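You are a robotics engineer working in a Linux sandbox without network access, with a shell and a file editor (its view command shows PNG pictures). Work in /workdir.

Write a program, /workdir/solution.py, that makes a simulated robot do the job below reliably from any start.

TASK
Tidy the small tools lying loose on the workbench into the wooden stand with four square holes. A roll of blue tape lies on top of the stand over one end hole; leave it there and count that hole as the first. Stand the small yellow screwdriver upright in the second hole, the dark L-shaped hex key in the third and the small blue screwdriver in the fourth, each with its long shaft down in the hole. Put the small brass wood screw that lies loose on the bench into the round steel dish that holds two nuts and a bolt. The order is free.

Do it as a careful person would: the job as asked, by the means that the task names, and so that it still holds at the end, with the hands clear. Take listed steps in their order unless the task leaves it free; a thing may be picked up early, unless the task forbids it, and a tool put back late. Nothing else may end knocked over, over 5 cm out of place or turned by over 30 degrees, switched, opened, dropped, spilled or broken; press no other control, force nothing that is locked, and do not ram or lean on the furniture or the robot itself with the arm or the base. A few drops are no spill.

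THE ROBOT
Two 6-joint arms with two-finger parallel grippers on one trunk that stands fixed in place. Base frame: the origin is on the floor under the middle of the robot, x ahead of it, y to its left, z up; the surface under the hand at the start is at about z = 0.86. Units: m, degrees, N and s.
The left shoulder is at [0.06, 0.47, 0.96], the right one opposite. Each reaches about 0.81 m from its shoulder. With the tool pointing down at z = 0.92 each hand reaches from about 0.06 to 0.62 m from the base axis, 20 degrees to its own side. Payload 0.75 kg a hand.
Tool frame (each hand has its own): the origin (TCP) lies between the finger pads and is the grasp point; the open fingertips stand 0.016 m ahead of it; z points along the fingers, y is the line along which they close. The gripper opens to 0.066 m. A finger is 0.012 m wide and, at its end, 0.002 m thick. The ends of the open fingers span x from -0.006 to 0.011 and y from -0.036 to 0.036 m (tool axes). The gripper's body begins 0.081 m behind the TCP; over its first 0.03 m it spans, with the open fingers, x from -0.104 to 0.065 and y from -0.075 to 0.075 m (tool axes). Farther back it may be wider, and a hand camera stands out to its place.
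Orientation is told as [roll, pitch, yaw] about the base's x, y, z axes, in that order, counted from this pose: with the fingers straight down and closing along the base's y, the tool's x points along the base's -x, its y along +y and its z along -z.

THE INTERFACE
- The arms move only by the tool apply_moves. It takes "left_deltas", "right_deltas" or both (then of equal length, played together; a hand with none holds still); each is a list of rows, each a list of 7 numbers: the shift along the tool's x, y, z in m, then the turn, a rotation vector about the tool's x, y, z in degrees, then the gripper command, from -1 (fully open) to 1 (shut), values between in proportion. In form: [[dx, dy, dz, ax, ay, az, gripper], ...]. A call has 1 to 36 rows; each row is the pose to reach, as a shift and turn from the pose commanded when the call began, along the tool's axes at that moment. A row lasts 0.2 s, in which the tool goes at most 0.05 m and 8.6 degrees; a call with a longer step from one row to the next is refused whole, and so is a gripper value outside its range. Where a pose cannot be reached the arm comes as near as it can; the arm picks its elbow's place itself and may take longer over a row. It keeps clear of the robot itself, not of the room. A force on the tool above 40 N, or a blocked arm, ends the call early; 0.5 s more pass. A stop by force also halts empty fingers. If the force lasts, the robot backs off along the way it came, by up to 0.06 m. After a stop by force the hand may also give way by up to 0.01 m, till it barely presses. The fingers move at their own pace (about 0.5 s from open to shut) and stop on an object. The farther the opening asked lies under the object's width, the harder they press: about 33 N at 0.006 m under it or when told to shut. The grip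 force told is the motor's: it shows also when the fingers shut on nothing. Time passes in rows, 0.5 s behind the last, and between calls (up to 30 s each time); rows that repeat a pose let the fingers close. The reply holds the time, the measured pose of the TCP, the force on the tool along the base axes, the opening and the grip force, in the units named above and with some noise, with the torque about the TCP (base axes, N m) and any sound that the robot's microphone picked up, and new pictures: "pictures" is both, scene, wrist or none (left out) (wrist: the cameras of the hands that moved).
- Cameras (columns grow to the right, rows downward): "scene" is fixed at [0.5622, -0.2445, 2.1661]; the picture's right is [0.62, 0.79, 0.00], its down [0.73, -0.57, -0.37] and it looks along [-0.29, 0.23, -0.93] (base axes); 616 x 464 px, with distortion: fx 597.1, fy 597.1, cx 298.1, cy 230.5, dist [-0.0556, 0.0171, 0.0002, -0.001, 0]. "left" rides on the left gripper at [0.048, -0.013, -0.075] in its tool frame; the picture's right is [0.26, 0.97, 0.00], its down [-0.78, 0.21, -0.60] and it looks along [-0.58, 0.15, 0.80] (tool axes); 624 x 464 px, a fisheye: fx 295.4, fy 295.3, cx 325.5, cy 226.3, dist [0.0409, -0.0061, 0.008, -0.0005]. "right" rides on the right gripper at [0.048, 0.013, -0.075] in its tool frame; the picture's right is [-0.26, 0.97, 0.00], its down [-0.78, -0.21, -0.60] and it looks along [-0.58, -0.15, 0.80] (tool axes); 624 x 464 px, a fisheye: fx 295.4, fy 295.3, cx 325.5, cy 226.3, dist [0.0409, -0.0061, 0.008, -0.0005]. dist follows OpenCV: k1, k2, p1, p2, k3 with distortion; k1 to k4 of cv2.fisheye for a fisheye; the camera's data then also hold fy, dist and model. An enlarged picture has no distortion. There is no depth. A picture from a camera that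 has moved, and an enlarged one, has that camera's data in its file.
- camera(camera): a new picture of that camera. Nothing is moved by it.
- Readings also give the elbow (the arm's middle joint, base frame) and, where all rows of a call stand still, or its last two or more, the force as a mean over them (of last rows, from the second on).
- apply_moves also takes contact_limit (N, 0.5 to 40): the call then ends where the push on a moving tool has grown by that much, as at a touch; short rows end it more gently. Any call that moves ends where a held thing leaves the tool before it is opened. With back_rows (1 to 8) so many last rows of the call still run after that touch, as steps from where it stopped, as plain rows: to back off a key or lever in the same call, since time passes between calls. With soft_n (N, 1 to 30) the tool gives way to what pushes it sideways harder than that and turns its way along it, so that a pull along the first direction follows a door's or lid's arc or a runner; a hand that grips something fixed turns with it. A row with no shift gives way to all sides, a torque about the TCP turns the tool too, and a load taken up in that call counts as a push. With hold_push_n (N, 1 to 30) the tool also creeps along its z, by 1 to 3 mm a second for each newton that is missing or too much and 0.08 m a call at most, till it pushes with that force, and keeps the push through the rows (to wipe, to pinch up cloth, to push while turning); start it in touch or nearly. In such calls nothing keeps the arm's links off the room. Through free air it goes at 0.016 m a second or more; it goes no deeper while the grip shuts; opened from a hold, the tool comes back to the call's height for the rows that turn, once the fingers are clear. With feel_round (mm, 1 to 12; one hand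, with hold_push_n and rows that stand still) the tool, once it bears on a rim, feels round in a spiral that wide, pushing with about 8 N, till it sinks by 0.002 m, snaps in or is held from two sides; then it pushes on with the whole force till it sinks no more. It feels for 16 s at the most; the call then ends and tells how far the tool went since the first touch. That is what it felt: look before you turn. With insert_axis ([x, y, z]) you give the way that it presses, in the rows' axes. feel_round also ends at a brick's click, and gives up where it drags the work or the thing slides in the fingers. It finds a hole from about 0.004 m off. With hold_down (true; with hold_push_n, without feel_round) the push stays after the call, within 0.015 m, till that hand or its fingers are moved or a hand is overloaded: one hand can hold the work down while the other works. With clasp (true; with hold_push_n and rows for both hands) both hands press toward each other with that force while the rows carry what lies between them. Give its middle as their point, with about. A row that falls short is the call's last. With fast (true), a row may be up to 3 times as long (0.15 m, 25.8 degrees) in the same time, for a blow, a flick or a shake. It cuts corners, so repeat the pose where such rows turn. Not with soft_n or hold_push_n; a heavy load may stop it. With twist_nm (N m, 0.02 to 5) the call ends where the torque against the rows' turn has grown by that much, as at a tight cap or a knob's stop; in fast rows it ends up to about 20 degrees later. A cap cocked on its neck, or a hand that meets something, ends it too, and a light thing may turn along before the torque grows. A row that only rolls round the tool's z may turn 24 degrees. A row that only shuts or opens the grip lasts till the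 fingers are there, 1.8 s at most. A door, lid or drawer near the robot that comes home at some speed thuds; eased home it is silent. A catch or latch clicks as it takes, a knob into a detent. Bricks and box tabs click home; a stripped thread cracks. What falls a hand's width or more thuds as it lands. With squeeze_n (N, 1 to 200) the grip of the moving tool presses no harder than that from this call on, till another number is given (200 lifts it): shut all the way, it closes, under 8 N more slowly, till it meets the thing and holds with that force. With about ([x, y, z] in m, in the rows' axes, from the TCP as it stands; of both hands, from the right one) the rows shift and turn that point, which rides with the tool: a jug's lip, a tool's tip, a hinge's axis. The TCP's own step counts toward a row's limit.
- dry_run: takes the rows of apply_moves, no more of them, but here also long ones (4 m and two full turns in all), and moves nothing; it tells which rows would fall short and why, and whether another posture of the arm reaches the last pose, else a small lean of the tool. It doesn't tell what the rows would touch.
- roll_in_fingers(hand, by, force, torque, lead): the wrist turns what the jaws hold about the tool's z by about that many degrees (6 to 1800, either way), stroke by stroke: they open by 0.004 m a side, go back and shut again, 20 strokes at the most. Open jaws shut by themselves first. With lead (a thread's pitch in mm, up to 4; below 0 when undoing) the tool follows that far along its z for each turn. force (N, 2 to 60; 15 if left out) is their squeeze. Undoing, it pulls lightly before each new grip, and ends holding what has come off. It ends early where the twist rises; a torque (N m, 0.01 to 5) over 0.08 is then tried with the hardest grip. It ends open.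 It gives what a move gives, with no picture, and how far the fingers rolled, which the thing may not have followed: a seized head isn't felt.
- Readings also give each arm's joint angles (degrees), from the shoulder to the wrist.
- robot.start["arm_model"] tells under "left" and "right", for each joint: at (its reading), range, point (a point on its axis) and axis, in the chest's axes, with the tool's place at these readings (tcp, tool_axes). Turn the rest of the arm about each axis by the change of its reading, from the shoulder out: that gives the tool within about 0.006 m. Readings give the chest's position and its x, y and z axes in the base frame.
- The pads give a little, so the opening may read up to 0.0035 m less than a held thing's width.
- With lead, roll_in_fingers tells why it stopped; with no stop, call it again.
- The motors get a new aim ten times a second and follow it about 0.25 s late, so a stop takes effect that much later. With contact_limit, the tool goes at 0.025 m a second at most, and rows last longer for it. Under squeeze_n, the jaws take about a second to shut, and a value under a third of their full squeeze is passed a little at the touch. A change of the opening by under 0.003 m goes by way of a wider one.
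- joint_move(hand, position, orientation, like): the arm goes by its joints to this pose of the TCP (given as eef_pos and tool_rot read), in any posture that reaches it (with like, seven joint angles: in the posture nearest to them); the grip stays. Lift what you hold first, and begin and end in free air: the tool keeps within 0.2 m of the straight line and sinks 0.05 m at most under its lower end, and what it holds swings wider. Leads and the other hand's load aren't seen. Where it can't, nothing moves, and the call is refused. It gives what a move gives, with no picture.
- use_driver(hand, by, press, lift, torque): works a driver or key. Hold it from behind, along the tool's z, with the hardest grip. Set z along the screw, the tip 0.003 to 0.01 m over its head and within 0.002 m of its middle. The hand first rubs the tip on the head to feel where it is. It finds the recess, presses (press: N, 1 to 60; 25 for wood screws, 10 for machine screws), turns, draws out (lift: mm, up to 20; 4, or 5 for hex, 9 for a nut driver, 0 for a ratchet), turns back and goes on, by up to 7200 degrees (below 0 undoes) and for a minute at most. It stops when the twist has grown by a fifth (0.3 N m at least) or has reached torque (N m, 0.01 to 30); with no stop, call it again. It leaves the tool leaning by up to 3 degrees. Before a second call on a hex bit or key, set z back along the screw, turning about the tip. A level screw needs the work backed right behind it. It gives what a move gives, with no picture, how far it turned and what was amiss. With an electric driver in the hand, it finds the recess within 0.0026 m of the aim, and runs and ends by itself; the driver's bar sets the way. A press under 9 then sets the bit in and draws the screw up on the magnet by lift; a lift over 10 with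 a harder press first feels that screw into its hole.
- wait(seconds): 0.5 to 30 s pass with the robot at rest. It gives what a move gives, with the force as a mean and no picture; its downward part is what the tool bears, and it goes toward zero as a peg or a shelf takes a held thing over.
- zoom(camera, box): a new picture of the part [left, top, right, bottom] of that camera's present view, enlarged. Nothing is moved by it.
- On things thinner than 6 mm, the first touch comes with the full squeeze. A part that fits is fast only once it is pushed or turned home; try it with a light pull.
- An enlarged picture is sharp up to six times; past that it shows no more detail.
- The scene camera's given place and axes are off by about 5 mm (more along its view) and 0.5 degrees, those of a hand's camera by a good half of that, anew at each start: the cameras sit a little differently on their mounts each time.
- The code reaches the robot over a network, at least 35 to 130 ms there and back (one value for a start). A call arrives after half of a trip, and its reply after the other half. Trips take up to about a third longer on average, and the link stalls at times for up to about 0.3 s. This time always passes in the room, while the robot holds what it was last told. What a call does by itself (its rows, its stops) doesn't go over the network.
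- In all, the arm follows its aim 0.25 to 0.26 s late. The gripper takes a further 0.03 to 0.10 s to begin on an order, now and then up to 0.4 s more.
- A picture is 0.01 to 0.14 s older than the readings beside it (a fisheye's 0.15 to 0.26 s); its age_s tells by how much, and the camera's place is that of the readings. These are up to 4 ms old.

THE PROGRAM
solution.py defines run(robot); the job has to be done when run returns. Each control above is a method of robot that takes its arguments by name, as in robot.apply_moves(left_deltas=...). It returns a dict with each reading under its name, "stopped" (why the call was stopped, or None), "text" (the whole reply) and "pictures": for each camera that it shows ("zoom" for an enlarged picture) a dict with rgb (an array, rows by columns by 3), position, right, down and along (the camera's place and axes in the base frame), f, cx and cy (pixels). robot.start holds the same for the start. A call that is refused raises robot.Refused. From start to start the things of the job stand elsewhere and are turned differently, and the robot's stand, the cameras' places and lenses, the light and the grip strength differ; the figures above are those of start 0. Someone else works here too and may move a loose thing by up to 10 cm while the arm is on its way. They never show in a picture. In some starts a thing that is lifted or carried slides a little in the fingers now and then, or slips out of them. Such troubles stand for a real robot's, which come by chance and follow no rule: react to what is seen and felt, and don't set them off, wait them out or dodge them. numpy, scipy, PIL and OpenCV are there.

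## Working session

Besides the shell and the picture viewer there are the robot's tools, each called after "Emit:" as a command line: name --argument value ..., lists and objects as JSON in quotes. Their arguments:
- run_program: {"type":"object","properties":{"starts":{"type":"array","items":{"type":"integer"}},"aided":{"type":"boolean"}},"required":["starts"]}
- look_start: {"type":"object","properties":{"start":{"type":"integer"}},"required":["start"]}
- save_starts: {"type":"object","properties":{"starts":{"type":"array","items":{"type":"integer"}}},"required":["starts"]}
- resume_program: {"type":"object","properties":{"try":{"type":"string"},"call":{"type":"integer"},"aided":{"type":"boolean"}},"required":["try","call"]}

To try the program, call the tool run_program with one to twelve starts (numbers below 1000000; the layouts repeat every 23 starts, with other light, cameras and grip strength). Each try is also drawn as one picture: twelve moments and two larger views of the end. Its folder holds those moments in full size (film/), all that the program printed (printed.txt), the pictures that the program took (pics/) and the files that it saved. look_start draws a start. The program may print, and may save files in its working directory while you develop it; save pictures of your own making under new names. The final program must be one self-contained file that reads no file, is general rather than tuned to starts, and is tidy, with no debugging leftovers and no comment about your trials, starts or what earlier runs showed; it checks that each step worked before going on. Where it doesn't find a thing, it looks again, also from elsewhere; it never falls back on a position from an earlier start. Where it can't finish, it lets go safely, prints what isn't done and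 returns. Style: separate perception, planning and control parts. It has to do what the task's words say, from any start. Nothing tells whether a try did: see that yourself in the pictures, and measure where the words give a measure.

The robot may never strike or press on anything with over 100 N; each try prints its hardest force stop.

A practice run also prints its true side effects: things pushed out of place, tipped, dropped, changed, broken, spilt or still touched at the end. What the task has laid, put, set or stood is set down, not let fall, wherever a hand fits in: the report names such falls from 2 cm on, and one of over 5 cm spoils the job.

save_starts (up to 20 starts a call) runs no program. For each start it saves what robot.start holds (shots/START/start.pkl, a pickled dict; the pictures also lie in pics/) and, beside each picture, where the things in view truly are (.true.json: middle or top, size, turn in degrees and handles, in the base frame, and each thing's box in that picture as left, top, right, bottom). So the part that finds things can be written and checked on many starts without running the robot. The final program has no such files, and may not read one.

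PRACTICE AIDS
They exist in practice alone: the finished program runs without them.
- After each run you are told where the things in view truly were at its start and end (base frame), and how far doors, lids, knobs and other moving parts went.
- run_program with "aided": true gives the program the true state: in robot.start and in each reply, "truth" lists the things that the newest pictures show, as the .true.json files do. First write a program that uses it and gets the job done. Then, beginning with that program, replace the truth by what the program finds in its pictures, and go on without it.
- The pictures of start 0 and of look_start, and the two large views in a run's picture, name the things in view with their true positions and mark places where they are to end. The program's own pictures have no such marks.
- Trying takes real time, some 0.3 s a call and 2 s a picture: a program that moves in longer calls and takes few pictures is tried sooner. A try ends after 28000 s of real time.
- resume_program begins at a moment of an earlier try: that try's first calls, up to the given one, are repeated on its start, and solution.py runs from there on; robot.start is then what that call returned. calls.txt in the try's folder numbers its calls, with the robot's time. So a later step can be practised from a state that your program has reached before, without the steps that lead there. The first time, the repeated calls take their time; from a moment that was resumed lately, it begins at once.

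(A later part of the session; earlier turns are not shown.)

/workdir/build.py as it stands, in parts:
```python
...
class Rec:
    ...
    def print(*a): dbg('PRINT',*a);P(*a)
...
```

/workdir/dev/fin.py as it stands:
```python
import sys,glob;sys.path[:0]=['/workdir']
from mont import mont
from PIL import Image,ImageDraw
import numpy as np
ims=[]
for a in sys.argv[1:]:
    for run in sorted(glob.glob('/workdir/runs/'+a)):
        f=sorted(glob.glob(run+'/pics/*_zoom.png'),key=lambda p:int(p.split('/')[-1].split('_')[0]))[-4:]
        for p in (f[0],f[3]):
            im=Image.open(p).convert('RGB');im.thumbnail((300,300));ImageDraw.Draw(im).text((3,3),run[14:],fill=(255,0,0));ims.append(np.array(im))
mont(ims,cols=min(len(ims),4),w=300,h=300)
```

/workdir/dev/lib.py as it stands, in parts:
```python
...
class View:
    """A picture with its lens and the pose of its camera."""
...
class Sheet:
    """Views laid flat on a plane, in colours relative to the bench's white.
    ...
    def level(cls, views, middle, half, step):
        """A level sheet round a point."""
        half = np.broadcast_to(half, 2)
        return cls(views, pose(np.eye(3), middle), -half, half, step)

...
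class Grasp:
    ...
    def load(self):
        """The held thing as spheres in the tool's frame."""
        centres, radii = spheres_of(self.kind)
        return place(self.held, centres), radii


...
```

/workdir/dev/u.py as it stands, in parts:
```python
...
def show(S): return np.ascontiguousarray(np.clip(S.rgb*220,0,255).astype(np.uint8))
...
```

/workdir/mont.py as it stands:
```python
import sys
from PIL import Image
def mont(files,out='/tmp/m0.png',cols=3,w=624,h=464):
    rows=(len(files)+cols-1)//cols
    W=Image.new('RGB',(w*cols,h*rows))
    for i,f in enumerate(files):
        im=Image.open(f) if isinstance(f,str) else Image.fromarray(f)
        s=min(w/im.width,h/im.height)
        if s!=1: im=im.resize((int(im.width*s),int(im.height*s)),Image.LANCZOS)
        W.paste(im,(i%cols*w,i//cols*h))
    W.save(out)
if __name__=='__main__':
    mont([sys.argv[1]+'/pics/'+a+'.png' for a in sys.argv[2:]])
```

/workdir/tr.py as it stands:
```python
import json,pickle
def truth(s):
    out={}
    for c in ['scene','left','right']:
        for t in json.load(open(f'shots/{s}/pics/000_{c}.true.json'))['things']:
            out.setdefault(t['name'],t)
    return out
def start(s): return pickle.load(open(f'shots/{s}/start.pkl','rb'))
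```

Emit:
run_program --starts '[125,126,127,128,129,130,131,132,133,134,135,136]'

```text
start 125: the program ran to its end; ended at 456 s after 261 calls; force stops 0; side effects: none; picture: runs/021_start125/film.png
truly, at the start (base frame, m): blue screwdriver middle [0.469, -0.304, 0.868], turned 88.0 degrees; fourth hole of the tool stand top [0.45, -0.076, 0.872], turned -90.0 degrees; stout hex key middle [0.353, 0.176, 0.863], turned 80.0 degrees; third hole of the tool stand top [0.45, -0.009, 0.872], turned -90.0 degrees; yellow screwdriver middle [0.293, 0.13, 0.87], turned 98.0 degrees; second hole of the tool stand top [0.45, 0.058, 0.872], turned -90.0 degrees; brass wood screw middle [0.477, 0.225, 0.863], turned -107.0 degrees; steel parts dish middle [0.335, 0.473, 0.881], turned -138.0 degrees; insulating tape middle [0.45, 0.125, 0.959], turned -90.0 degrees; tool stand middle [0.45, 0.03, 0.905], turned -90.0 degrees; nail middle [0.555, -0.13, 0.946], slid to 0.0 (shut 0.0, open 0.029); right screw middle [0.555, 0.015, 0.909], turned to 0.0 degrees (shut -1080.0, open 0.0); left screw middle [0.555, 0.095, 0.917], turned to -1080.0 degrees (shut -1080.0, open 0.0); beech block with a brass plate middle [0.555, 0.055, 0.883], turned -90.0 degrees; pine block middle [0.555, -0.185, 0.895], turned -90.0 degrees; bolt middle [0.35, 0.457, 0.883], turned -138.0 degrees
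truly, at the end (base frame, m): blue screwdriver middle [0.444, -0.076, 0.949], turned -3.0 degrees; stout hex key middle [0.458, 0.0, 0.918], turned -30.0 degrees; third hole of the tool stand top [0.45, -0.009, 0.872], turned -90.0 degrees; yellow screwdriver middle [0.446, 0.057, 0.944], turned 16.0 degrees; second hole of the tool stand top [0.45, 0.058, 0.872], turned -90.0 degrees; brass wood screw middle [0.354, 0.494, 0.877], turned 80.0 degrees; steel parts dish middle [0.335, 0.473, 0.881], turned -138.0 degrees; vice jaw middle [0.253, -0.73, 0.93], slid to 0.0 (shut 0.0, open 0.08); vice screw bar middle [0.178, -0.73, 0.906], turned to 0.0 degrees (shut 0.0, open 200.0); big screwdriver middle [0.255, 0.692, 0.896], turned -172.0 degrees; split chisel handle middle [0.215, 0.721, 0.884], turned 6.0 degrees; oak chisel middle [0.288, 0.766, 0.901], turned 21.0 degrees; ash tool handle middle [0.163, 0.782, 0.896], turned -78.0 degrees; long chisel middle [0.298, 0.692, 0.887], turned 180.0 degrees; wide chisel middle [0.285, 0.746, 0.882], turned 178.0 degrees; stubby screwdriver middle [0.191, 0.818, 0.886], turned 97.0 degrees
truly, parts that move: nail slides from 0 (shut) to 29 (open) mm: 0 at the start, 0 to 0 on the way, 0 at the end; right screw turns from -1080 (shut) to 0 (open) degrees: 0 at the start, 0 to 0 on the way, 0 at the end; left screw turns from -1080 (shut) to 0 (open) degrees: -1080 at the start, -1080 to -1080 on the way, -1080 at the end; left screw thread slides from -8 (shut) to 0 (open) mm: -7.5 at the start, -7.5 to -7.5 on the way, -7.5 at the end; vice jaw slides from 0 (shut) to 80 (open) mm: 0 at the start, 0 to 0 on the way, 0 at the end; vice screw bar turns from 0 (shut) to 200 (open) degrees: 0 at the start, 0 to 0 on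 the way, 0 at the end
Everything is put away.

start 126: the program ran to its end; ended at 436 s after 252 calls; force stops 0; side effects: none; picture: runs/021_start126/film.png
truly, at the start (base frame, m): blue screwdriver middle [0.29, -0.385, 0.868], turned -136.0 degrees; fourth hole of the tool stand top [0.4, -0.126, 0.872], turned -90.0 degrees; stout hex key middle [0.283, -0.082, 0.863], turned 161.0 degrees; third hole of the tool stand top [0.4, -0.059, 0.872], turned -90.0 degrees; yellow screwdriver middle [0.25, 0.09, 0.87], turned -58.0 degrees; second hole of the tool stand top [0.4, 0.008, 0.872], turned -90.0 degrees; brass wood screw middle [0.361, 0.176, 0.863], turned -16.0 degrees; steel parts dish middle [0.31, 0.313, 0.881], turned 71.0 degrees; insulating tape middle [0.4, 0.075, 0.959], turned -90.0 degrees; tool stand middle [0.4, -0.02, 0.905], turned -90.0 degrees; nail middle [0.505, -0.18, 0.946], slid to 0.0 (shut 0.0, open 0.029); nut middle [0.323, 0.296, 0.878], turned 76.0 degrees; left screw middle [0.505, 0.045, 0.917], turned to -1080.0 degrees (shut -1080.0, open 0.0); right screw middle [0.505, -0.035, 0.909], turned to 0.0 degrees (shut -1080.0, open 0.0); bolt middle [0.289, 0.32, 0.883], turned 71.0 degrees; nut middle [0.33, 0.323, 0.878], turned 81.0 degrees
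truly, at the end (base frame, m): blue screwdriver middle [0.394, -0.126, 0.949], turned 13.0 degrees; fourth hole of the tool stand top [0.4, -0.126, 0.872], turned -90.0 degrees; stout hex key middle [0.406, -0.049, 0.919], turned -29.0 degrees; yellow screwdriver middle [0.396, 0.006, 0.944], turned 7.0 degrees; second hole of the tool stand top [0.4, 0.008, 0.872], turned -90.0 degrees; brass wood screw middle [0.309, 0.32, 0.877], turned 80.0 degrees; steel parts dish middle [0.31, 0.313, 0.881], turned 71.0 degrees; vice jaw middle [0.203, -0.78, 0.93], slid to 0.0 (shut 0.0, open 0.08); big screwdriver middle [0.205, 0.642, 0.896], turned -172.0 degrees; rusty bolster middle [0.262, 0.776, 0.906], turned 179.0 degrees; tool tub middle [0.234, 0.75, 0.902], turned -90.0 degrees; split chisel handle middle [0.165, 0.671, 0.884], turned 6.0 degrees; ash tool handle middle [0.113, 0.732, 0.896], turned -78.0 degrees; vice screw bar middle [0.128, -0.78, 0.906], turned to 0.0 degrees (shut 0.0, open 200.0); grey bolster middle [0.35, 0.764, 0.914], turned -99.0 degrees; black screwdriver middle [0.271, 0.843, 0.899], turned 179.0 degrees
truly, parts that move: nail slides from 0 (shut) to 29 (open) mm: 0 at the start, 0 to 0 on the way, 0 at the end; left screw turns from -1080 (shut) to 0 (open) degrees: -1080 at the start, -1080 to -1080 on the way, -1080 at the end; right screw turns from -1080 (shut) to 0 (open) degrees: 0 at the start, 0 to 0 on the way, 0 at the end; vice jaw slides from 0 (shut) to 80 (open) mm: 0 at the start, 0 to 0 on the way, 0 at the end; vice screw bar turns from 0 (shut) to 200 (open) degrees: 0 at the start, 0 to 0 on the way, 0 at the end; left screw thread slides from -8 (shut) to 0 (open) mm: -7.5 at the start, -7.5 to -7.5 on the way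, -7.5 at the end
Everything is put away.

start 127: the program ran to its end; ended at 561 s after 333 calls; force stops 0; side effects: none; picture: runs/021_start127/film.png
truly, at the start (base frame, m): blue screwdriver middle [0.372, -0.177, 0.868], turned 146.0 degrees; fourth hole of the tool stand top [0.45, -0.076, 0.872], turned -90.0 degrees; stout hex key middle [0.373, 0.154, 0.863], turned 70.0 degrees; third hole of the tool stand top [0.45, -0.009, 0.872], turned -90.0 degrees; yellow screwdriver middle [0.288, 0.199, 0.87], turned -64.0 degrees; second hole of the tool stand top [0.45, 0.058, 0.872], turned -90.0 degrees; brass wood screw middle [0.444, 0.288, 0.863], turned -105.0 degrees; steel parts dish middle [0.356, 0.448, 0.881], turned 123.0 degrees; tool stand middle [0.45, 0.03, 0.905], turned -90.0 degrees; insulating tape middle [0.45, 0.125, 0.959], turned -90.0 degrees; bolt middle [0.337, 0.436, 0.883], turned 123.0 degrees; nut middle [0.378, 0.448, 0.878], turned 128.0 degrees; nut middle [0.361, 0.47, 0.878], turned 133.0 degrees; nail middle [0.555, -0.13, 0.946], slid to 0.0 (shut 0.0, open 0.029); right screw middle [0.555, 0.015, 0.909], turned to 0.0 degrees (shut -1080.0, open 0.0); oilstone middle [0.552, 0.33, 0.876], turned -90.0 degrees
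truly, at the end (base frame, m): blue screwdriver middle [0.444, -0.074, 0.949], turned 8.0 degrees; fourth hole of the tool stand top [0.45, -0.076, 0.872], turned -90.0 degrees; stout hex key middle [0.457, 0.005, 0.918], turned -8.0 degrees; third hole of the tool stand top [0.45, -0.009, 0.872], turned -90.0 degrees; yellow screwdriver middle [0.446, 0.058, 0.944], turned 0.0 degrees; second hole of the tool stand top [0.45, 0.058, 0.872], turned -90.0 degrees; brass wood screw middle [0.338, 0.472, 0.877], turned -60.0 degrees; steel parts dish middle [0.356, 0.448, 0.881], turned 123.0 degrees; vice jaw middle [0.253, -0.73, 0.93], slid to 0.0 (shut 0.0, open 0.08); vice screw bar middle [0.178, -0.73, 0.906], turned to 0.0 degrees (shut 0.0, open 200.0); big screwdriver middle [0.255, 0.692, 0.896], turned -172.0 degrees; oak chisel middle [0.288, 0.766, 0.901], turned 21.0 degrees; maroon screwdriver middle [0.276, 0.712, 0.889], turned -172.0 degrees; split chisel handle middle [0.215, 0.721, 0.884], turned 6.0 degrees; long chisel middle [0.298, 0.692, 0.887], turned 180.0 degrees; ash tool handle middle [0.163, 0.782, 0.896], turned -78.0 degrees
truly, parts that move: nail slides from 0 (shut) to 29 (open) mm: 0 at the start, 0 to 0 on the way, 0 at the end; right screw turns from -1080 (shut) to 0 (open) degrees: 0 at the start, 0 to 0 on the way, 0 at the end; left screw turns from -1080 (shut) to 0 (open) degrees: -1080 at the start, -1080 to -1080 on the way, -1080 at the end; left screw thread slides from -8 (shut) to 0 (open) mm: -7.5 at the start, -7.5 to -7.5 on the way, -7.5 at the end; vice jaw slides from 0 (shut) to 80 (open) mm: 0 at the start, 0 to 0 on the way, 0 at the end; vice screw bar turns from 0 (shut) to 200 (open) degrees: 0 at the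 start, 0 to 0 on the way, 0 at the end
Everything is put away.

start 128: the program ran to its end; ended at 613 s after 365 calls; force stops 0; side effects: none; picture: runs/021_start128/film.png
truly, at the start (base frame, m): blue screwdriver middle [0.278, -0.233, 0.868], turned 84.0 degrees; stout hex key middle [0.316, 0.081, 0.863], turned 13.0 degrees; yellow screwdriver middle [0.298, 0.155, 0.87], turned -175.0 degrees; brass wood screw middle [0.471, 0.319, 0.863], turned 21.0 degrees; steel parts dish middle [0.354, 0.515, 0.881], turned 116.0 degrees; insulating tape middle [0.45, 0.175, 0.959], turned -90.0 degrees; bolt middle [0.334, 0.505, 0.883], turned 116.0 degrees; nut middle [0.375, 0.512, 0.878], turned 121.0 degrees; nut middle [0.361, 0.536, 0.878], turned 126.0 degrees; oilstone middle [0.552, 0.38, 0.876], turned -90.0 degrees; tool stand middle [0.45, 0.08, 0.905], turned -90.0 degrees; nail middle [0.555, -0.08, 0.946], slid to 0.0 (shut 0.0, open 0.029); left screw middle [0.555, 0.145, 0.917], turned to -1080.0 degrees (shut -1080.0, open 0.0); paring chisel middle [0.635, 0.36, 0.87], turned 84.0 degrees; pine block middle [0.555, -0.135, 0.895], turned -90.0 degrees; right screw middle [0.555, 0.065, 0.909], turned to 0.0 degrees (shut -1080.0, open 0.0)
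truly, at the end (base frame, m): blue screwdriver middle [0.444, -0.027, 0.949], turned -10.0 degrees; stout hex key middle [0.457, 0.043, 0.919], turned -64.0 degrees; yellow screwdriver middle [0.446, 0.11, 0.944], turned -7.0 degrees; brass wood screw middle [0.363, 0.491, 0.877], turned 119.0 degrees; steel parts dish middle [0.354, 0.515, 0.881], turned 116.0 degrees; vice jaw middle [0.253, -0.68, 0.93], slid to 0.0 (shut 0.0, open 0.08); vice screw bar middle [0.178, -0.68, 0.906], turned to 0.0 degrees (shut 0.0, open 200.0); big screwdriver middle [0.255, 0.742, 0.896], turned -172.0 degrees; long chisel middle [0.298, 0.742, 0.887], turned 180.0 degrees; maroon screwdriver middle [0.276, 0.762, 0.889], turned -172.0 degrees; split chisel handle middle [0.215, 0.771, 0.884], turned 6.0 degrees; oak chisel middle [0.288, 0.816, 0.901], turned 21.0 degrees; wide chisel middle [0.285, 0.796, 0.882], turned 178.0 degrees; ash tool handle middle [0.163, 0.832, 0.896], turned -78.0 degrees; orange pliers middle [0.311, 0.844, 0.899], turned -155.0 degrees; orange pliers handle middle [0.294, 0.844, 0.898], turned to 0.0 degrees (shut 0.0, open 28.0)
truly, parts that move: nail slides from 0 (shut) to 29 (open) mm: 0 at the start, 0 to 0 on the way, 0 at the end; left screw turns from -1080 (shut) to 0 (open) degrees: -1080 at the start, -1080 to -1080 on the way, -1080 at the end; right screw turns from -1080 (shut) to 0 (open) degrees: 0 at the start, 0 to 0 on the way, 0 at the end; left screw thread slides from -8 (shut) to 0 (open) mm: -7.5 at the start, -7.5 to -7.5 on the way, -7.5 at the end; vice jaw slides from 0 (shut) to 80 (open) mm: 0 at the start, 0 to 0 on the way, 0 at the end; vice screw bar turns from 0 (shut) to 200 (open) degrees: 0 at the start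, 0 to 0 on the way, 0 at the end; orange pliers handle turns from 0 (shut) to 28 (open) degrees: 0 at the start, 0 to 0 on the way, 0 at the end
Everything is put away.

start 129: the program ran to its end; ended at 616 s after 359 calls; force stops 0; side effects: none; picture: runs/021_start129/film.png
truly, at the start (base frame, m): blue screwdriver middle [0.378, -0.267, 0.868], turned 85.0 degrees; fourth hole of the tool stand top [0.45, -0.126, 0.872], turned -90.0 degrees; stout hex key middle [0.335, -0.147, 0.863], turned -10.0 degrees; third hole of the tool stand top [0.45, -0.059, 0.872], turned -90.0 degrees; yellow screwdriver middle [0.315, 0.106, 0.87], turned 137.0 degrees; second hole of the tool stand top [0.45, 0.008, 0.872], turned -90.0 degrees; brass wood screw middle [0.324, 0.188, 0.863], turned 171.0 degrees; steel parts dish middle [0.347, 0.354, 0.881], turned 15.0 degrees; insulating tape middle [0.45, 0.075, 0.959], turned -90.0 degrees; tool stand middle [0.45, -0.02, 0.905], turned -90.0 degrees; nut middle [0.34, 0.333, 0.878], turned 20.0 degrees; nut middle [0.367, 0.342, 0.878], turned 25.0 degrees; nail middle [0.555, -0.18, 0.946], slid to 0.0 (shut 0.0, open 0.029); bolt middle [0.342, 0.375, 0.883], turned 15.0 degrees; right screw middle [0.555, -0.035, 0.909], turned to 0.0 degrees (shut -1080.0, open 0.0); left screw middle [0.555, 0.045, 0.917], turned to -1080.0 degrees (shut -1080.0, open 0.0)
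truly, at the end (base frame, m): blue screwdriver middle [0.444, -0.126, 0.949], turned -3.0 degrees; fourth hole of the tool stand top [0.45, -0.126, 0.872], turned -90.0 degrees; stout hex key middle [0.461, -0.049, 0.918], turned 13.0 degrees; third hole of the tool stand top [0.45, -0.059, 0.872], turned -90.0 degrees; yellow screwdriver middle [0.446, 0.009, 0.944], turned 4.0 degrees; second hole of the tool stand top [0.45, 0.008, 0.872], turned -90.0 degrees; brass wood screw middle [0.318, 0.343, 0.877], turned 120.0 degrees; steel parts dish middle [0.347, 0.354, 0.881], turned 15.0 degrees; vice jaw middle [0.252, -0.78, 0.93], slid to 0.0 (shut 0.0, open 0.08); big screwdriver middle [0.255, 0.642, 0.896], turned -172.0 degrees; oak chisel middle [0.288, 0.716, 0.901], turned 21.0 degrees; ash tool handle middle [0.163, 0.732, 0.896], turned -78.0 degrees; orange pliers middle [0.312, 0.744, 0.899], turned -155.0 degrees; maroon screwdriver middle [0.276, 0.662, 0.889], turned -172.0 degrees; split chisel handle middle [0.215, 0.671, 0.884], turned 6.0 degrees; stubby screwdriver middle [0.191, 0.768, 0.886], turned 97.0 degrees
truly, parts that move: nail slides from 0 (shut) to 29 (open) mm: 0 at the start, 0 to 0 on the way, 0 at the end; right screw turns from -1080 (shut) to 0 (open) degrees: 0 at the start, 0 to 0 on the way, 0 at the end; left screw turns from -1080 (shut) to 0 (open) degrees: -1080 at the start, -1080 to -1080 on the way, -1080 at the end; vice jaw slides from 0 (shut) to 80 (open) mm: 0 at the start, 0 to 0 on the way, 0 at the end; vice screw bar turns from 0 (shut) to 200 (open) degrees: 0 at the start, 0 to 0 on the way, 0 at the end; orange pliers handle turns from 0 (shut) to 28 (open) degrees: 0 at the start, 0 to 0 on the way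, 0 at the end
Mishap: the hex key is not where it was seen.
Everything is put away.

start 130: the program ran to its end; ended at 507 s after 294 calls; force stops 0; side effects: none; picture: runs/021_start130/film.png
truly, at the start (base frame, m): blue screwdriver middle [0.408, -0.279, 0.868], turned 100.0 degrees; stout hex key middle [0.294, -0.049, 0.863], turned 47.0 degrees; yellow screwdriver middle [0.283, 0.264, 0.87], turned -25.0 degrees; brass wood screw middle [0.312, 0.146, 0.863], turned 55.0 degrees; steel parts dish middle [0.295, 0.456, 0.881], turned -99.0 degrees; insulating tape middle [0.4, 0.075, 0.959], turned -90.0 degrees; tool stand middle [0.4, -0.02, 0.905], turned -90.0 degrees; right screw middle [0.505, -0.035, 0.909], turned to 0.0 degrees (shut -1080.0, open 0.0); left screw middle [0.505, 0.045, 0.917], turned to -1080.0 degrees (shut -1080.0, open 0.0); oilstone middle [0.502, 0.28, 0.876], turned -90.0 degrees; beech block with a brass plate middle [0.505, 0.005, 0.883], turned -90.0 degrees; pine block middle [0.505, -0.235, 0.895], turned -90.0 degrees; nut middle [0.277, 0.443, 0.878], turned -89.0 degrees; bolt middle [0.317, 0.453, 0.883], turned -99.0 degrees; nut middle [0.279, 0.471, 0.878], turned -94.0 degrees; paring chisel middle [0.585, 0.26, 0.87], turned 84.0 degrees
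truly, at the end (base frame, m): blue screwdriver middle [0.395, -0.128, 0.947], turned 8.0 degrees; stout hex key middle [0.406, -0.046, 0.918], turned 54.0 degrees; yellow screwdriver middle [0.396, 0.009, 0.944], turned 20.0 degrees; brass wood screw middle [0.298, 0.483, 0.877], turned -82.0 degrees; steel parts dish middle [0.295, 0.456, 0.881], turned -99.0 degrees; vice jaw middle [0.203, -0.78, 0.93], slid to 0.0 (shut 0.0, open 0.08); big screwdriver middle [0.205, 0.642, 0.896], turned -172.0 degrees; oak chisel middle [0.238, 0.716, 0.901], turned 21.0 degrees; orange pliers middle [0.261, 0.744, 0.899], turned -155.0 degrees; maroon screwdriver middle [0.226, 0.662, 0.889], turned -172.0 degrees; orange pliers handle middle [0.244, 0.744, 0.898], turned to 0.0 degrees (shut 0.0, open 28.0); rusty bolster middle [0.262, 0.776, 0.906], turned 179.0 degrees; long chisel middle [0.248, 0.642, 0.887], turned 180.0 degrees; tool tub middle [0.234, 0.75, 0.902], turned -90.0 degrees; wide chisel middle [0.235, 0.696, 0.882], turned 178.0 degrees; vice screw bar middle [0.128, -0.78, 0.906], turned to 0.0 degrees (shut 0.0, open 200.0)
truly, parts that move: right screw turns from -1080 (shut) to 0 (open) degrees: 0 at the start, 0 to 0 on the way, 0 at the end; left screw turns from -1080 (shut) to 0 (open) degrees: -1080 at the start, -1080 to -1080 on the way, -1080 at the end; nail slides from 0 (shut) to 29 (open) mm: 0 at the start, 0 to 0 on the way, 0 at the end; left screw thread slides from -8 (shut) to 0 (open) mm: -7.5 at the start, -7.5 to -7.5 on the way, -7.5 at the end; vice jaw slides from 0 (shut) to 80 (open) mm: 0 at the start, 0 to 0 on the way, 0 at the end; orange pliers handle turns from 0 (shut) to 28 (open) degrees: 0 at the start, 0 to 0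 on the way, 0 at the end; vice screw bar turns from 0 (shut) to 200 (open) degrees: 0 at the start, 0 to 0 on the way, 0 at the end
Everything is put away.

start 131: the program ran to its end; ended at 496 s after 295 calls; force stops 0; side effects: none; picture: runs/021_start131/film.png
truly, at the start (base frame, m): blue screwdriver middle [0.387, -0.246, 0.868], turned 121.0 degrees; stout hex key middle [0.3, -0.112, 0.863], turned 41.0 degrees; yellow screwdriver middle [0.244, 0.024, 0.87], turned 34.0 degrees; second hole of the tool stand top [0.4, 0.008, 0.872], turned -90.0 degrees; brass wood screw middle [0.303, 0.161, 0.863], turned 34.0 degrees; steel parts dish middle [0.338, 0.311, 0.881], turned 100.0 degrees; insulating tape middle [0.4, 0.075, 0.959], turned -90.0 degrees; tool stand middle [0.4, -0.02, 0.905], turned -90.0 degrees; nail middle [0.505, -0.18, 0.946], slid to 0.0 (shut 0.0, open 0.029); left screw middle [0.505, 0.045, 0.917], turned to -1080.0 degrees (shut -1080.0, open 0.0); bolt middle [0.316, 0.307, 0.883], turned 100.0 degrees; right screw middle [0.505, -0.035, 0.909], turned to 0.0 degrees (shut -1080.0, open 0.0); nut middle [0.358, 0.302, 0.878], turned 105.0 degrees; beech block with a brass plate middle [0.505, 0.005, 0.883], turned -90.0 degrees; nut middle [0.351, 0.329, 0.878], turned 110.0 degrees; pine block middle [0.505, -0.235, 0.895], turned -90.0 degrees
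truly, at the end (base frame, m): blue screwdriver middle [0.394, -0.132, 0.949], turned 61.0 degrees; stout hex key middle [0.408, -0.051, 0.918], turned -25.0 degrees; yellow screwdriver middle [0.396, 0.006, 0.944], turned 10.0 degrees; second hole of the tool stand top [0.4, 0.008, 0.872], turned -90.0 degrees; brass wood screw middle [0.333, 0.34, 0.877], turned 38.0 degrees; steel parts dish middle [0.338, 0.311, 0.881], turned 100.0 degrees; vice jaw middle [0.202, -0.78, 0.93], slid to 0.0 (shut 0.0, open 0.08); rusty bolster middle [0.262, 0.776, 0.906], turned 179.0 degrees; tool tub middle [0.234, 0.75, 0.902], turned -90.0 degrees; ash tool handle middle [0.113, 0.732, 0.896], turned -78.0 degrees; vice screw bar middle [0.128, -0.78, 0.906], turned to 0.0 degrees (shut 0.0, open 200.0); beech tool handle middle [0.146, 0.829, 0.9], turned -8.0 degrees; black screwdriver middle [0.271, 0.843, 0.899], turned 179.0 degrees; striped screwdriver middle [0.111, 0.865, 0.92], turned -180.0 degrees; mortar lump middle [0.464, -0.586, 0.865], turned 10.0 degrees
truly, parts that move: nail slides from 0 (shut) to 29 (open) mm: 0 at the start, 0 to 0 on the way, 0 at the end; left screw turns from -1080 (shut) to 0 (open) degrees: -1080 at the start, -1080 to -1080 on the way, -1080 at the end; right screw turns from -1080 (shut) to 0 (open) degrees: 0 at the start, 0 to 0 on the way, 0 at the end; vice jaw slides from 0 (shut) to 80 (open) mm: 0 at the start, 0 to 0 on the way, 0 at the end; vice screw bar turns from 0 (shut) to 200 (open) degrees: 0 at the start, 0 to 0 on the way, 0 at the end; left screw thread slides from -8 (shut) to 0 (open) mm: -7.5 at the start, -7.5 to -7.5 on the way, -7.5 at the end
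Everything is put away.

start 132: the program ran to its end; ended at 537 s after 315 calls; force stops 0; side effects: none; picture: runs/021_start132/film.png
truly, at the start (base frame, m): blue screwdriver middle [0.431, -0.38, 0.868], turned -61.0 degrees; fourth hole of the tool stand top [0.5, -0.076, 0.872], turned -90.0 degrees; stout hex key middle [0.383, 0.108, 0.863], turned 3.0 degrees; third hole of the tool stand top [0.5, -0.009, 0.872], turned -90.0 degrees; yellow screwdriver middle [0.437, 0.266, 0.87], turned 7.0 degrees; second hole of the tool stand top [0.5, 0.058, 0.872], turned -90.0 degrees; brass wood screw middle [0.498, 0.357, 0.863], turned 171.0 degrees; steel parts dish middle [0.364, 0.419, 0.881], turned 150.0 degrees; insulating tape middle [0.5, 0.125, 0.959], turned -90.0 degrees; bolt middle [0.353, 0.4, 0.883], turned 150.0 degrees; nut middle [0.383, 0.429, 0.878], turned 155.0 degrees; nut middle [0.358, 0.441, 0.878], turned 160.0 degrees; tool stand middle [0.5, 0.03, 0.905], turned -90.0 degrees; oilstone middle [0.602, 0.33, 0.876], turned -90.0 degrees; left screw middle [0.605, 0.095, 0.917], turned to -1080.0 degrees (shut -1080.0, open 0.0); nail middle [0.605, -0.13, 0.946], slid to 0.0 (shut 0.0, open 0.029)
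truly, at the end (base frame, m): blue screwdriver middle [0.494, -0.07, 0.949], turned -51.0 degrees; fourth hole of the tool stand top [0.5, -0.076, 0.872], turned -90.0 degrees; third hole of the tool stand top [0.5, -0.009, 0.872], turned -90.0 degrees; yellow screwdriver middle [0.496, 0.054, 0.944], turned -13.0 degrees; second hole of the tool stand top [0.5, 0.058, 0.872], turned -90.0 degrees; brass wood screw middle [0.341, 0.431, 0.877], turned -39.0 degrees; steel parts dish middle [0.364, 0.419, 0.881], turned 150.0 degrees; vice jaw middle [0.303, -0.73, 0.93], slid to 0.0 (shut 0.0, open 0.08); vice screw bar middle [0.228, -0.73, 0.906], turned to 0.0 degrees (shut 0.0, open 200.0); big screwdriver middle [0.305, 0.692, 0.896], turned -172.0 degrees; split chisel handle middle [0.265, 0.721, 0.884], turned 6.0 degrees; ash tool handle middle [0.213, 0.782, 0.896], turned -78.0 degrees; oak chisel middle [0.338, 0.766, 0.901], turned 21.0 degrees; long chisel middle [0.348, 0.692, 0.887], turned 180.0 degrees; stubby screwdriver middle [0.241, 0.818, 0.886], turned 97.0 degrees; wide chisel middle [0.335, 0.746, 0.882], turned 178.0 degrees
truly, parts that move: left screw turns from -1080 (shut) to 0 (open) degrees: -1080 at the start, -1080 to -1080 on the way, -1080 at the end; nail slides from 0 (shut) to 29 (open) mm: 0 at the start, 0 to 0 on the way, 0 at the end; right screw turns from -1080 (shut) to 0 (open) degrees: 0 at the start, 0 to 0 on the way, 0 at the end; left screw thread slides from -8 (shut) to 0 (open) mm: -7.5 at the start, -7.5 to -7.5 on the way, -7.5 at the end; vice jaw slides from 0 (shut) to 80 (open) mm: 0 at the start, 0 to 0 on the way, 0 at the end; vice screw bar turns from 0 (shut) to 200 (open) degrees: 0 at the start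, 0 to 0 on the way, 0 at the end
Everything is put away.

start 133: the program ran to its end; ended at 430 s after 251 calls; force stops 0; side effects: none; picture: runs/021_start133/film.png
truly, at the start (base frame, m): blue screwdriver middle [0.356, -0.322, 0.868], turned 121.0 degrees; fourth hole of the tool stand top [0.45, -0.076, 0.872], turned -90.0 degrees; stout hex key middle [0.323, -0.038, 0.863], turned -113.0 degrees; third hole of the tool stand top [0.45, -0.009, 0.872], turned -90.0 degrees; yellow screwdriver middle [0.31, 0.083, 0.87], turned 4.0 degrees; second hole of the tool stand top [0.45, 0.058, 0.872], turned -90.0 degrees; brass wood screw middle [0.404, 0.28, 0.863], turned 15.0 degrees; steel parts dish middle [0.313, 0.401, 0.881], turned 91.0 degrees; insulating tape middle [0.45, 0.125, 0.959], turned -90.0 degrees; tool stand middle [0.45, 0.03, 0.905], turned -90.0 degrees; nut middle [0.331, 0.389, 0.878], turned 96.0 degrees; bolt middle [0.291, 0.401, 0.883], turned 91.0 degrees; nail middle [0.555, -0.13, 0.946], slid to 0.0 (shut 0.0, open 0.029); left screw middle [0.555, 0.095, 0.917], turned to -1080.0 degrees (shut -1080.0, open 0.0); nut middle [0.329, 0.417, 0.878], turned 101.0 degrees; pine block middle [0.555, -0.185, 0.895], turned -90.0 degrees
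truly, at the end (base frame, m): blue screwdriver middle [0.444, -0.077, 0.949], turned -13.0 degrees; fourth hole of the tool stand top [0.45, -0.076, 0.872], turned -90.0 degrees; stout hex key middle [0.459, -0.001, 0.919], turned -33.0 degrees; yellow screwdriver middle [0.446, 0.058, 0.944], turned 12.0 degrees; second hole of the tool stand top [0.45, 0.058, 0.872], turned -90.0 degrees; brass wood screw middle [0.309, 0.436, 0.877], turned -80.0 degrees; steel parts dish middle [0.313, 0.401, 0.881], turned 91.0 degrees; vice jaw middle [0.252, -0.73, 0.93], slid to 0.0 (shut 0.0, open 0.08); vice screw bar middle [0.178, -0.73, 0.906], turned to 0.0 degrees (shut 0.0, open 200.0); big screwdriver middle [0.255, 0.692, 0.896], turned -172.0 degrees; oak chisel middle [0.288, 0.766, 0.901], turned 21.0 degrees; split chisel handle middle [0.215, 0.721, 0.884], turned 6.0 degrees; long chisel middle [0.298, 0.692, 0.887], turned 180.0 degrees; ash tool handle middle [0.163, 0.782, 0.896], turned -78.0 degrees; wide chisel middle [0.285, 0.746, 0.882], turned 178.0 degrees; orange pliers middle [0.312, 0.794, 0.899], turned -155.0 degrees
truly, parts that move: nail slides from 0 (shut) to 29 (open) mm: 0 at the start, 0 to 0 on the way, 0 at the end; left screw turns from -1080 (shut) to 0 (open) degrees: -1080 at the start, -1080 to -1080 on the way, -1080 at the end; right screw turns from -1080 (shut) to 0 (open) degrees: 0 at the start, 0 to 0 on the way, 0 at the end; vice jaw slides from 0 (shut) to 80 (open) mm: 0 at the start, 0 to 0 on the way, 0 at the end; vice screw bar turns from 0 (shut) to 200 (open) degrees: 0 at the start, 0 to 0 on the way, 0 at the end; left screw thread slides from -8 (shut) to 0 (open) mm: -7.5 at the start, -7.5 to -7.5 on the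 way, -7.5 at the end; orange pliers handle turns from 0 (shut) to 28 (open) degrees: 0 at the start, 0 to 0 on the way, 0 at the end
Everything is put away.

start 134: the program ran to its end; ended at 467 s after 268 calls; force stops 0; side effects: none; picture: runs/021_start134/film.png
truly, at the start (base frame, m): blue screwdriver middle [0.334, -0.146, 0.868], turned 32.0 degrees; fourth hole of the tool stand top [0.4, -0.026, 0.872], turned -90.0 degrees; stout hex key middle [0.321, 0.187, 0.863], turned 100.0 degrees; yellow screwdriver middle [0.283, 0.351, 0.87], turned -4.0 degrees; brass wood screw middle [0.398, 0.27, 0.863], turned 66.0 degrees; steel parts dish middle [0.284, 0.513, 0.881], turned -179.0 degrees; insulating tape middle [0.4, 0.175, 0.959], turned -90.0 degrees; vice jaw middle [0.203, -0.68, 0.93], slid to 0.0 (shut 0.0, open 0.08); mortar lump middle [0.464, -0.486, 0.865], turned 10.0 degrees; bolt middle [0.284, 0.491, 0.883], turned -179.0 degrees; mortar lump middle [0.463, -0.315, 0.865], turned -40.0 degrees; vice screw bar middle [0.128, -0.68, 0.906], turned to 0.0 degrees (shut 0.0, open 200.0); nut middle [0.268, 0.529, 0.878], turned -169.0 degrees; nut middle [0.296, 0.531, 0.878], turned -174.0 degrees; chalked brick middle [0.58, -0.42, 0.9], turned -90.0 degrees; brick cutting tray middle [0.58, -0.42, 0.882], turned -90.0 degrees
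truly, at the end (base frame, m): blue screwdriver middle [0.394, -0.026, 0.949], turned -14.0 degrees; yellow screwdriver middle [0.396, 0.108, 0.944], turned 19.0 degrees; brass wood screw middle [0.312, 0.513, 0.877], turned -160.0 degrees; steel parts dish middle [0.284, 0.513, 0.881], turned -179.0 degrees; vice jaw middle [0.203, -0.68, 0.93], slid to 0.0 (shut 0.0, open 0.08); big screwdriver middle [0.205, 0.742, 0.896], turned -172.0 degrees; vice screw bar middle [0.128, -0.68, 0.906], turned to 0.0 degrees (shut 0.0, open 200.0); long chisel middle [0.248, 0.742, 0.887], turned 180.0 degrees; split chisel handle middle [0.165, 0.771, 0.884], turned 6.0 degrees; tool tub middle [0.234, 0.85, 0.902], turned -90.0 degrees; ash tool handle middle [0.113, 0.832, 0.896], turned -78.0 degrees; nut middle [0.268, 0.529, 0.878], turned -169.0 degrees; nut middle [0.296, 0.531, 0.878], turned -174.0 degrees; bolt middle [0.285, 0.489, 0.883], turned 176.0 degrees; dark chisel middle [0.083, 0.863, 0.871], turned -86.0 degrees; mortar lump middle [0.464, -0.486, 0.865], turned 10.0 degrees
truly, parts that move: vice jaw slides from 0 (shut) to 80 (open) mm: 0 at the start, 0 to 0 on the way, 0 at the end; vice screw bar turns from 0 (shut) to 200 (open) degrees: 0 at the start, 0 to 0 on the way, 0 at the end; left screw turns from -1080 (shut) to 0 (open) degrees: -1080 at the start, -1080 to -1080 on the way, -1080 at the end; right screw turns from -1080 (shut) to 0 (open) degrees: 0 at the start, 0 to 0 on the way, 0 at the end; nail slides from 0 (shut) to 29 (open) mm: 0 at the start, 0 to 0 on the way, 0 at the end; left screw thread slides from -8 (shut) to 0 (open) mm: -7.5 at the start, -7.5 to -7.5 on the way, -7.5 at the end
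Mishap: the hex key is not where it was seen.
Everything is put away.

start 135: the program ran to its end; ended at 544 s after 396 calls; force stops 0; side effects: none; picture: runs/021_start135/film.png
truly, at the start (base frame, m): blue screwdriver middle [0.342, -0.241, 0.868], turned 47.0 degrees; stout hex key middle [0.269, -0.085, 0.863], turned 4.0 degrees; yellow screwdriver middle [0.233, 0.164, 0.87], turned 74.0 degrees; brass wood screw middle [0.335, 0.3, 0.863], turned -103.0 degrees; steel parts dish middle [0.291, 0.435, 0.881], turned 71.0 degrees; insulating tape middle [0.4, 0.125, 0.959], turned -90.0 degrees; tool stand middle [0.4, 0.03, 0.905], turned -90.0 degrees; nail middle [0.505, -0.13, 0.946], slid to 0.0 (shut 0.0, open 0.029); left screw middle [0.505, 0.095, 0.917], turned to -1080.0 degrees (shut -1080.0, open 0.0); nut middle [0.304, 0.418, 0.878], turned 76.0 degrees; oilstone middle [0.502, 0.33, 0.876], turned -90.0 degrees; right screw middle [0.505, 0.015, 0.909], turned to 0.0 degrees (shut -1080.0, open 0.0); nut middle [0.311, 0.445, 0.878], turned 81.0 degrees; bolt middle [0.27, 0.442, 0.883], turned 70.0 degrees; pine block middle [0.505, -0.185, 0.895], turned -90.0 degrees; beech block with a brass plate middle [0.505, 0.055, 0.883], turned -90.0 degrees
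truly, at the end (base frame, m): blue screwdriver middle [0.394, -0.077, 0.949], turned -5.0 degrees; stout hex key middle [0.34, -0.098, 0.863], turned 98.0 degrees; yellow screwdriver middle [0.396, 0.06, 0.944], turned 2.0 degrees; brass wood screw middle [0.284, 0.403, 0.877], turned 81.0 degrees; steel parts dish middle [0.291, 0.435, 0.881], turned 71.0 degrees; vice jaw middle [0.203, -0.73, 0.93], slid to 0.0 (shut 0.0, open 0.08); big screwdriver middle [0.205, 0.692, 0.896], turned -172.0 degrees; oak chisel middle [0.238, 0.766, 0.901], turned 21.0 degrees; maroon screwdriver middle [0.226, 0.712, 0.889], turned -172.0 degrees; long chisel middle [0.248, 0.692, 0.887], turned 180.0 degrees; vice screw bar middle [0.128, -0.73, 0.906], turned to 0.0 degrees (shut 0.0, open 200.0); orange pliers middle [0.261, 0.794, 0.899], turned -155.0 degrees; split chisel handle middle [0.165, 0.721, 0.884], turned 6.0 degrees; orange pliers handle middle [0.244, 0.794, 0.898], turned to 0.0 degrees (shut 0.0, open 28.0); wide chisel middle [0.235, 0.746, 0.882], turned 178.0 degrees; rusty bolster middle [0.262, 0.826, 0.906], turned 179.0 degrees
truly, parts that move: nail slides from 0 (shut) to 29 (open) mm: 0 at the start, 0 to 0 on the way, 0 at the end; left screw turns from -1080 (shut) to 0 (open) degrees: -1080 at the start, -1080 to -1080 on the way, -1080 at the end; right screw turns from -1080 (shut) to 0 (open) degrees: 0 at the start, 0 to 0 on the way, 0 at the end; left screw thread slides from -8 (shut) to 0 (open) mm: -7.5 at the start, -7.5 to -7.5 on the way, -7.5 at the end; vice jaw slides from 0 (shut) to 80 (open) mm: 0 at the start, 0 to 0 on the way, 0 at the end; vice screw bar turns from 0 (shut) to 200 (open) degrees: 0 at the start, 0 to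 0 on the way, 0 at the end; orange pliers handle turns from 0 (shut) to 28 (open) degrees: 0 at the start, 0 to 0 on the way, 0 at the end
Mishap: the hex key is not where it was seen.
Mishap: no hand can get at the hex key.
Mishap: no hand can get at the hex key.
Mishap: no hand can get at the hex key.
Mishap: no hand can get at the hex key.
Mishap: no hand can get at the hex key.
Mishap: no hand can get at the hex key.
Mishap: no hand can get at the hex key.
Mishap: no hand can get at the hex key.
Mishap: no hand can get at the hex key.
Mishap: no hand can get at the hex key.
Not put away: hex key.

start 136: the program ran to its end; ended at 558 s after 330 calls; force stops 0; side effects: none; picture: runs/021_start136/film.png
truly, at the start (base frame, m): blue screwdriver middle [0.306, -0.215, 0.868], turned 31.0 degrees; stout hex key middle [0.272, -0.071, 0.863], turned -76.0 degrees; third hole of the tool stand top [0.45, -0.059, 0.872], turned -90.0 degrees; yellow screwdriver middle [0.303, 0.078, 0.87], turned 146.0 degrees; second hole of the tool stand top [0.45, 0.008, 0.872], turned -90.0 degrees; brass wood screw middle [0.469, 0.222, 0.863], turned 63.0 degrees; steel parts dish middle [0.355, 0.424, 0.881], turned -49.0 degrees; insulating tape middle [0.45, 0.075, 0.959], turned -90.0 degrees; tool stand middle [0.45, -0.02, 0.905], turned -90.0 degrees; nut middle [0.354, 0.401, 0.878], turned -39.0 degrees; left screw middle [0.555, 0.045, 0.917], turned to -1080.0 degrees (shut -1080.0, open 0.0); nail middle [0.555, -0.18, 0.946], slid to 0.0 (shut 0.0, open 0.029); nut middle [0.334, 0.421, 0.878], turned -44.0 degrees; oilstone middle [0.552, 0.28, 0.876], turned -90.0 degrees; right screw middle [0.555, -0.035, 0.909], turned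 to 0.0 degrees (shut -1080.0, open 0.0); bolt middle [0.372, 0.438, 0.883], turned -49.0 degrees
truly, at the end (base frame, m): blue screwdriver middle [0.445, -0.121, 0.949], turned -61.0 degrees; stout hex key middle [0.461, -0.048, 0.918], turned 0.0 degrees; third hole of the tool stand top [0.45, -0.059, 0.872], turned -90.0 degrees; yellow screwdriver middle [0.446, 0.008, 0.944], turned 0.0 degrees; brass wood screw middle [0.331, 0.441, 0.877], turned -20.0 degrees; steel parts dish middle [0.355, 0.424, 0.881], turned -49.0 degrees; vice jaw middle [0.252, -0.78, 0.93], slid to 0.0 (shut 0.0, open 0.08); big screwdriver middle [0.255, 0.642, 0.896], turned -172.0 degrees; oak chisel middle [0.288, 0.716, 0.901], turned 21.0 degrees; ash tool handle middle [0.163, 0.732, 0.896], turned -78.0 degrees; stubby screwdriver middle [0.191, 0.768, 0.886], turned 97.0 degrees; split chisel handle middle [0.215, 0.671, 0.884], turned 6.0 degrees; orange pliers middle [0.312, 0.744, 0.899], turned -155.0 degrees; maroon screwdriver middle [0.276, 0.662, 0.889], turned -172.0 degrees; orange pliers handle middle [0.294, 0.744, 0.898], turned to 0.0 degrees (shut 0.0, open 28.0); vice screw bar middle [0.178, -0.78, 0.906], turned to 0.0 degrees (shut 0.0, open 200.0)
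truly, parts that move: left screw turns from -1080 (shut) to 0 (open) degrees: -1080 at the start, -1080 to -1080 on the way, -1080 at the end; nail slides from 0 (shut) to 29 (open) mm: 0 at the start, 0 to 0 on the way, 0 at the end; right screw turns from -1080 (shut) to 0 (open) degrees: 0 at the start, 0 to 0 on the way, 0 at the end; left screw thread slides from -8 (shut) to 0 (open) mm: -7.5 at the start, -7.5 to -7.5 on the way, -7.5 at the end; vice jaw slides from 0 (shut) to 80 (open) mm: 0 at the start, 0 to 0 on the way, 0 at the end; vice screw bar turns from 0 (shut) to 200 (open) degrees: 0 at the start, 0 to 0 on the way, 0 at the end; orange pliers handle turns from 0 (shut) to 28 (open) degrees: 0 at the start, 0 to 0 on the way, 0 at the end
Everything is put away.
```

```bash
cd /workdir && python dev/fin.py 021_start132 021_start134 021_start130 021_start126 && cp /tmp/m0.png /tmp/fin.png && sed -n '55,135p' runs/021_start135/calls.txt | awk '{printf "%s:%s:%s ", $1,int($2),substr($4,1,1)}'; python - <<'E'
import sys,glob,json;sys.path[:0]=['/workdir','/workdir/dev']
from u import *
from PIL import Image
fs=sorted(glob.glob('runs/021_start135/pics/*_zoom.png'),key=lambda p:int(p.split('/')[-1].split('_')[0]))
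print();print(json.load(open(fs[0][:-3]+'json')).keys());print([int(p.split('/')[-1].split('_')[0]) for p in fs][:60])
E
```

```text
55:99:a 56:99:c 57:102:a 58:103:a 59:104:a 60:106:a 61:107:a 62:109:a 63:110:a 64:113:a 65:118:a 66:122:a 67:125:a 68:127:a 69:129:a 70:131:a 71:133:a 72:134:a 73:136:a 74:137:a 75:139:a 76:140:a 77:142:a 78:145:a 79:152:a 80:152:z 81:152:z 82:152:z 83:152:z 84:152:z 85:153:z 86:153:z 87:153:z 88:153:z 89:153:z 90:154:z 91:164:z 92:170:a 93:173:a 94:175:a 95:175:c 96:182:a 97:184:a 98:184:z 99:185:z 100:185:z 101:185:z 102:185:z 103:185:z 104:185:z 105:185:z 106:186:z 107:186:z 108:187:z 109:197:z 110:197:z 111:197:z 112:197:z 113:197:z 114:198:z 115:198:z 116:198:z 117:198:z 118:198:z 119:200:z 120:209:z 121:209:z 122:209:z 123:210:z 124:210:z 125:210:z 126:210:z 127:210:z 128:210:z 129:210:z 130:212:z 131:228:a 132:229:a 133:229:c 134:232:a 135:232:c 
dict_keys(['position', 'right', 'down', 'along', 'f', 'cx', 'cy', 'age_s'])
[40, 41, 42, 43, 44, 45, 46, 47, 48, 49, 97, 98, 99, 100, 101, 102, 103, 104, 105, 106, 107, 108, 118, 119, 120, 121, 122, 123, 124, 125, 126, 127, 128, 129, 131, 132, 133, 134, 135, 136, 137, 138, 139, 140, 141, 143, 144, 145, 146, 147, 148, 149, 150, 151, 152, 178, 180, 182, 200, 201]
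```

View /tmp/fin.png

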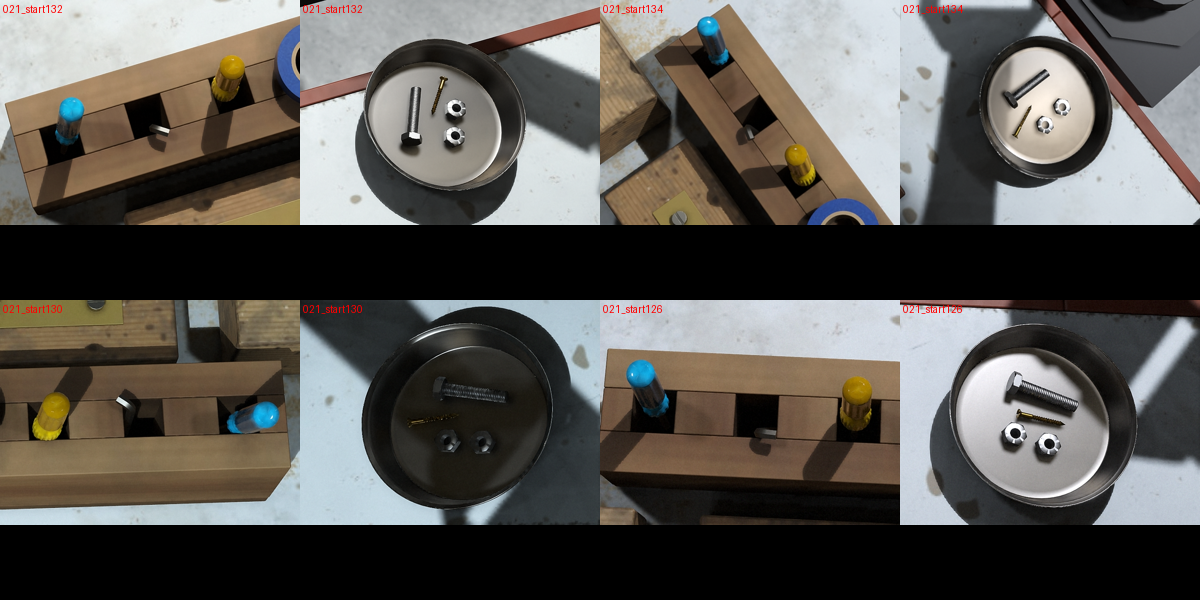

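```bash
cd /workdir && python - <<'E'
import sys,glob,json;sys.path[:0]=['/workdir','/workdir/dev']
from u import *
from PIL import Image
def vs(ns):
    out=[]
    for n in ns:
        p=f'runs/021_start135/pics/{n:03d}_zoom.';d=json.load(open(p+'json'));d['rgb']=np.array(Image.open(p+'png').convert('RGB'));out.append(View(d))
    return out
mont([show(Sheet.level(vs(r),np.array([.32,-.09,.863]),.13,.0006)) for r in (range(40,50),range(97,107),range(118,128))],cols=3,w=380,h=380)
E
ls -d runs/0*_start{20,43,66,89,112}; cat dev/mc.py
```

```text
runs/010_start20
runs/012_start66
runs/018_start112
from u import *
rng=np.random.default_rng(int(sys.argv[1]));lib.dbg=lambda *a:0;ims=[]
for run in sys.argv[3:]:
    cal,ws,ov,sc=scene_of(run);P=Planner(cal,sc);l0=dict(sc.lying)
    S=Sheet.level(ov,[.42,.03,.863],(.25,.55),.001);im=show(S);res=[]
    for kind in ([HEX_KEY]*24 if sys.argv[2]=='hex' else [YELLOW,BLUE,SCREW]*8):
        k=KINDS.index(kind)
        while True:
            sc.lying={q:l0[q] for q in KINDS[k:]};sc.stowed=set(KINDS[:k])
            a=bearing(l0[kind])+rng.uniform(-1,1)*(.5 if kind is HEX_KEY else 3.2);m=middle_of(kind,l0[kind])+rng.uniform(.04,.1 if kind is HEX_KEY else .15)*heading(rng.uniform(0,7))
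            fr=level_frame(m-heading(a)*kind.length/2,a)
            if P.room_for(kind,fr).min()>.003: break
        f0=fr;steps=''
        for it in range(8):
            sc.lying[kind]=fr
            if g:=P.stowing_grasp(kind,fr): steps+='g';break
            elif r:=P.restaging(kind,fr): steps+='rg';break
            elif s:=P.sweep(kind,fr): steps+='s';fr=shifted(fr,s[2]-.01*unit(s[2]))
            elif 'o' not in steps: steps+='o';sc.lying={};sc.stowed=set(KINDS)-{kind}
            else: steps+='X';break
        res.append(steps)
        e=S.cells(place(f0,[[0,0,0],[kind.length,0,0]])).astype(int);c=(255,0,0) if steps[-1]!='g' else (255,0,255) if 's' in steps else (0,160,0)
        cv2.line(im,tuple(e[0]),tuple(e[1]),c,2 if c[0] else 1);cv2.circle(im,tuple(e[0]),4,c,-1)
    print(run,*res,flush=True);ims.append(im)
cv2.imwrite('/tmp/mc%s.png'%sys.argv[1],np.hstack(ims)[...,::-1])ls: cannot access 'runs/0*_start43': No such file or directory
ls: cannot access 'runs/0*_start89': No such file or directory
```

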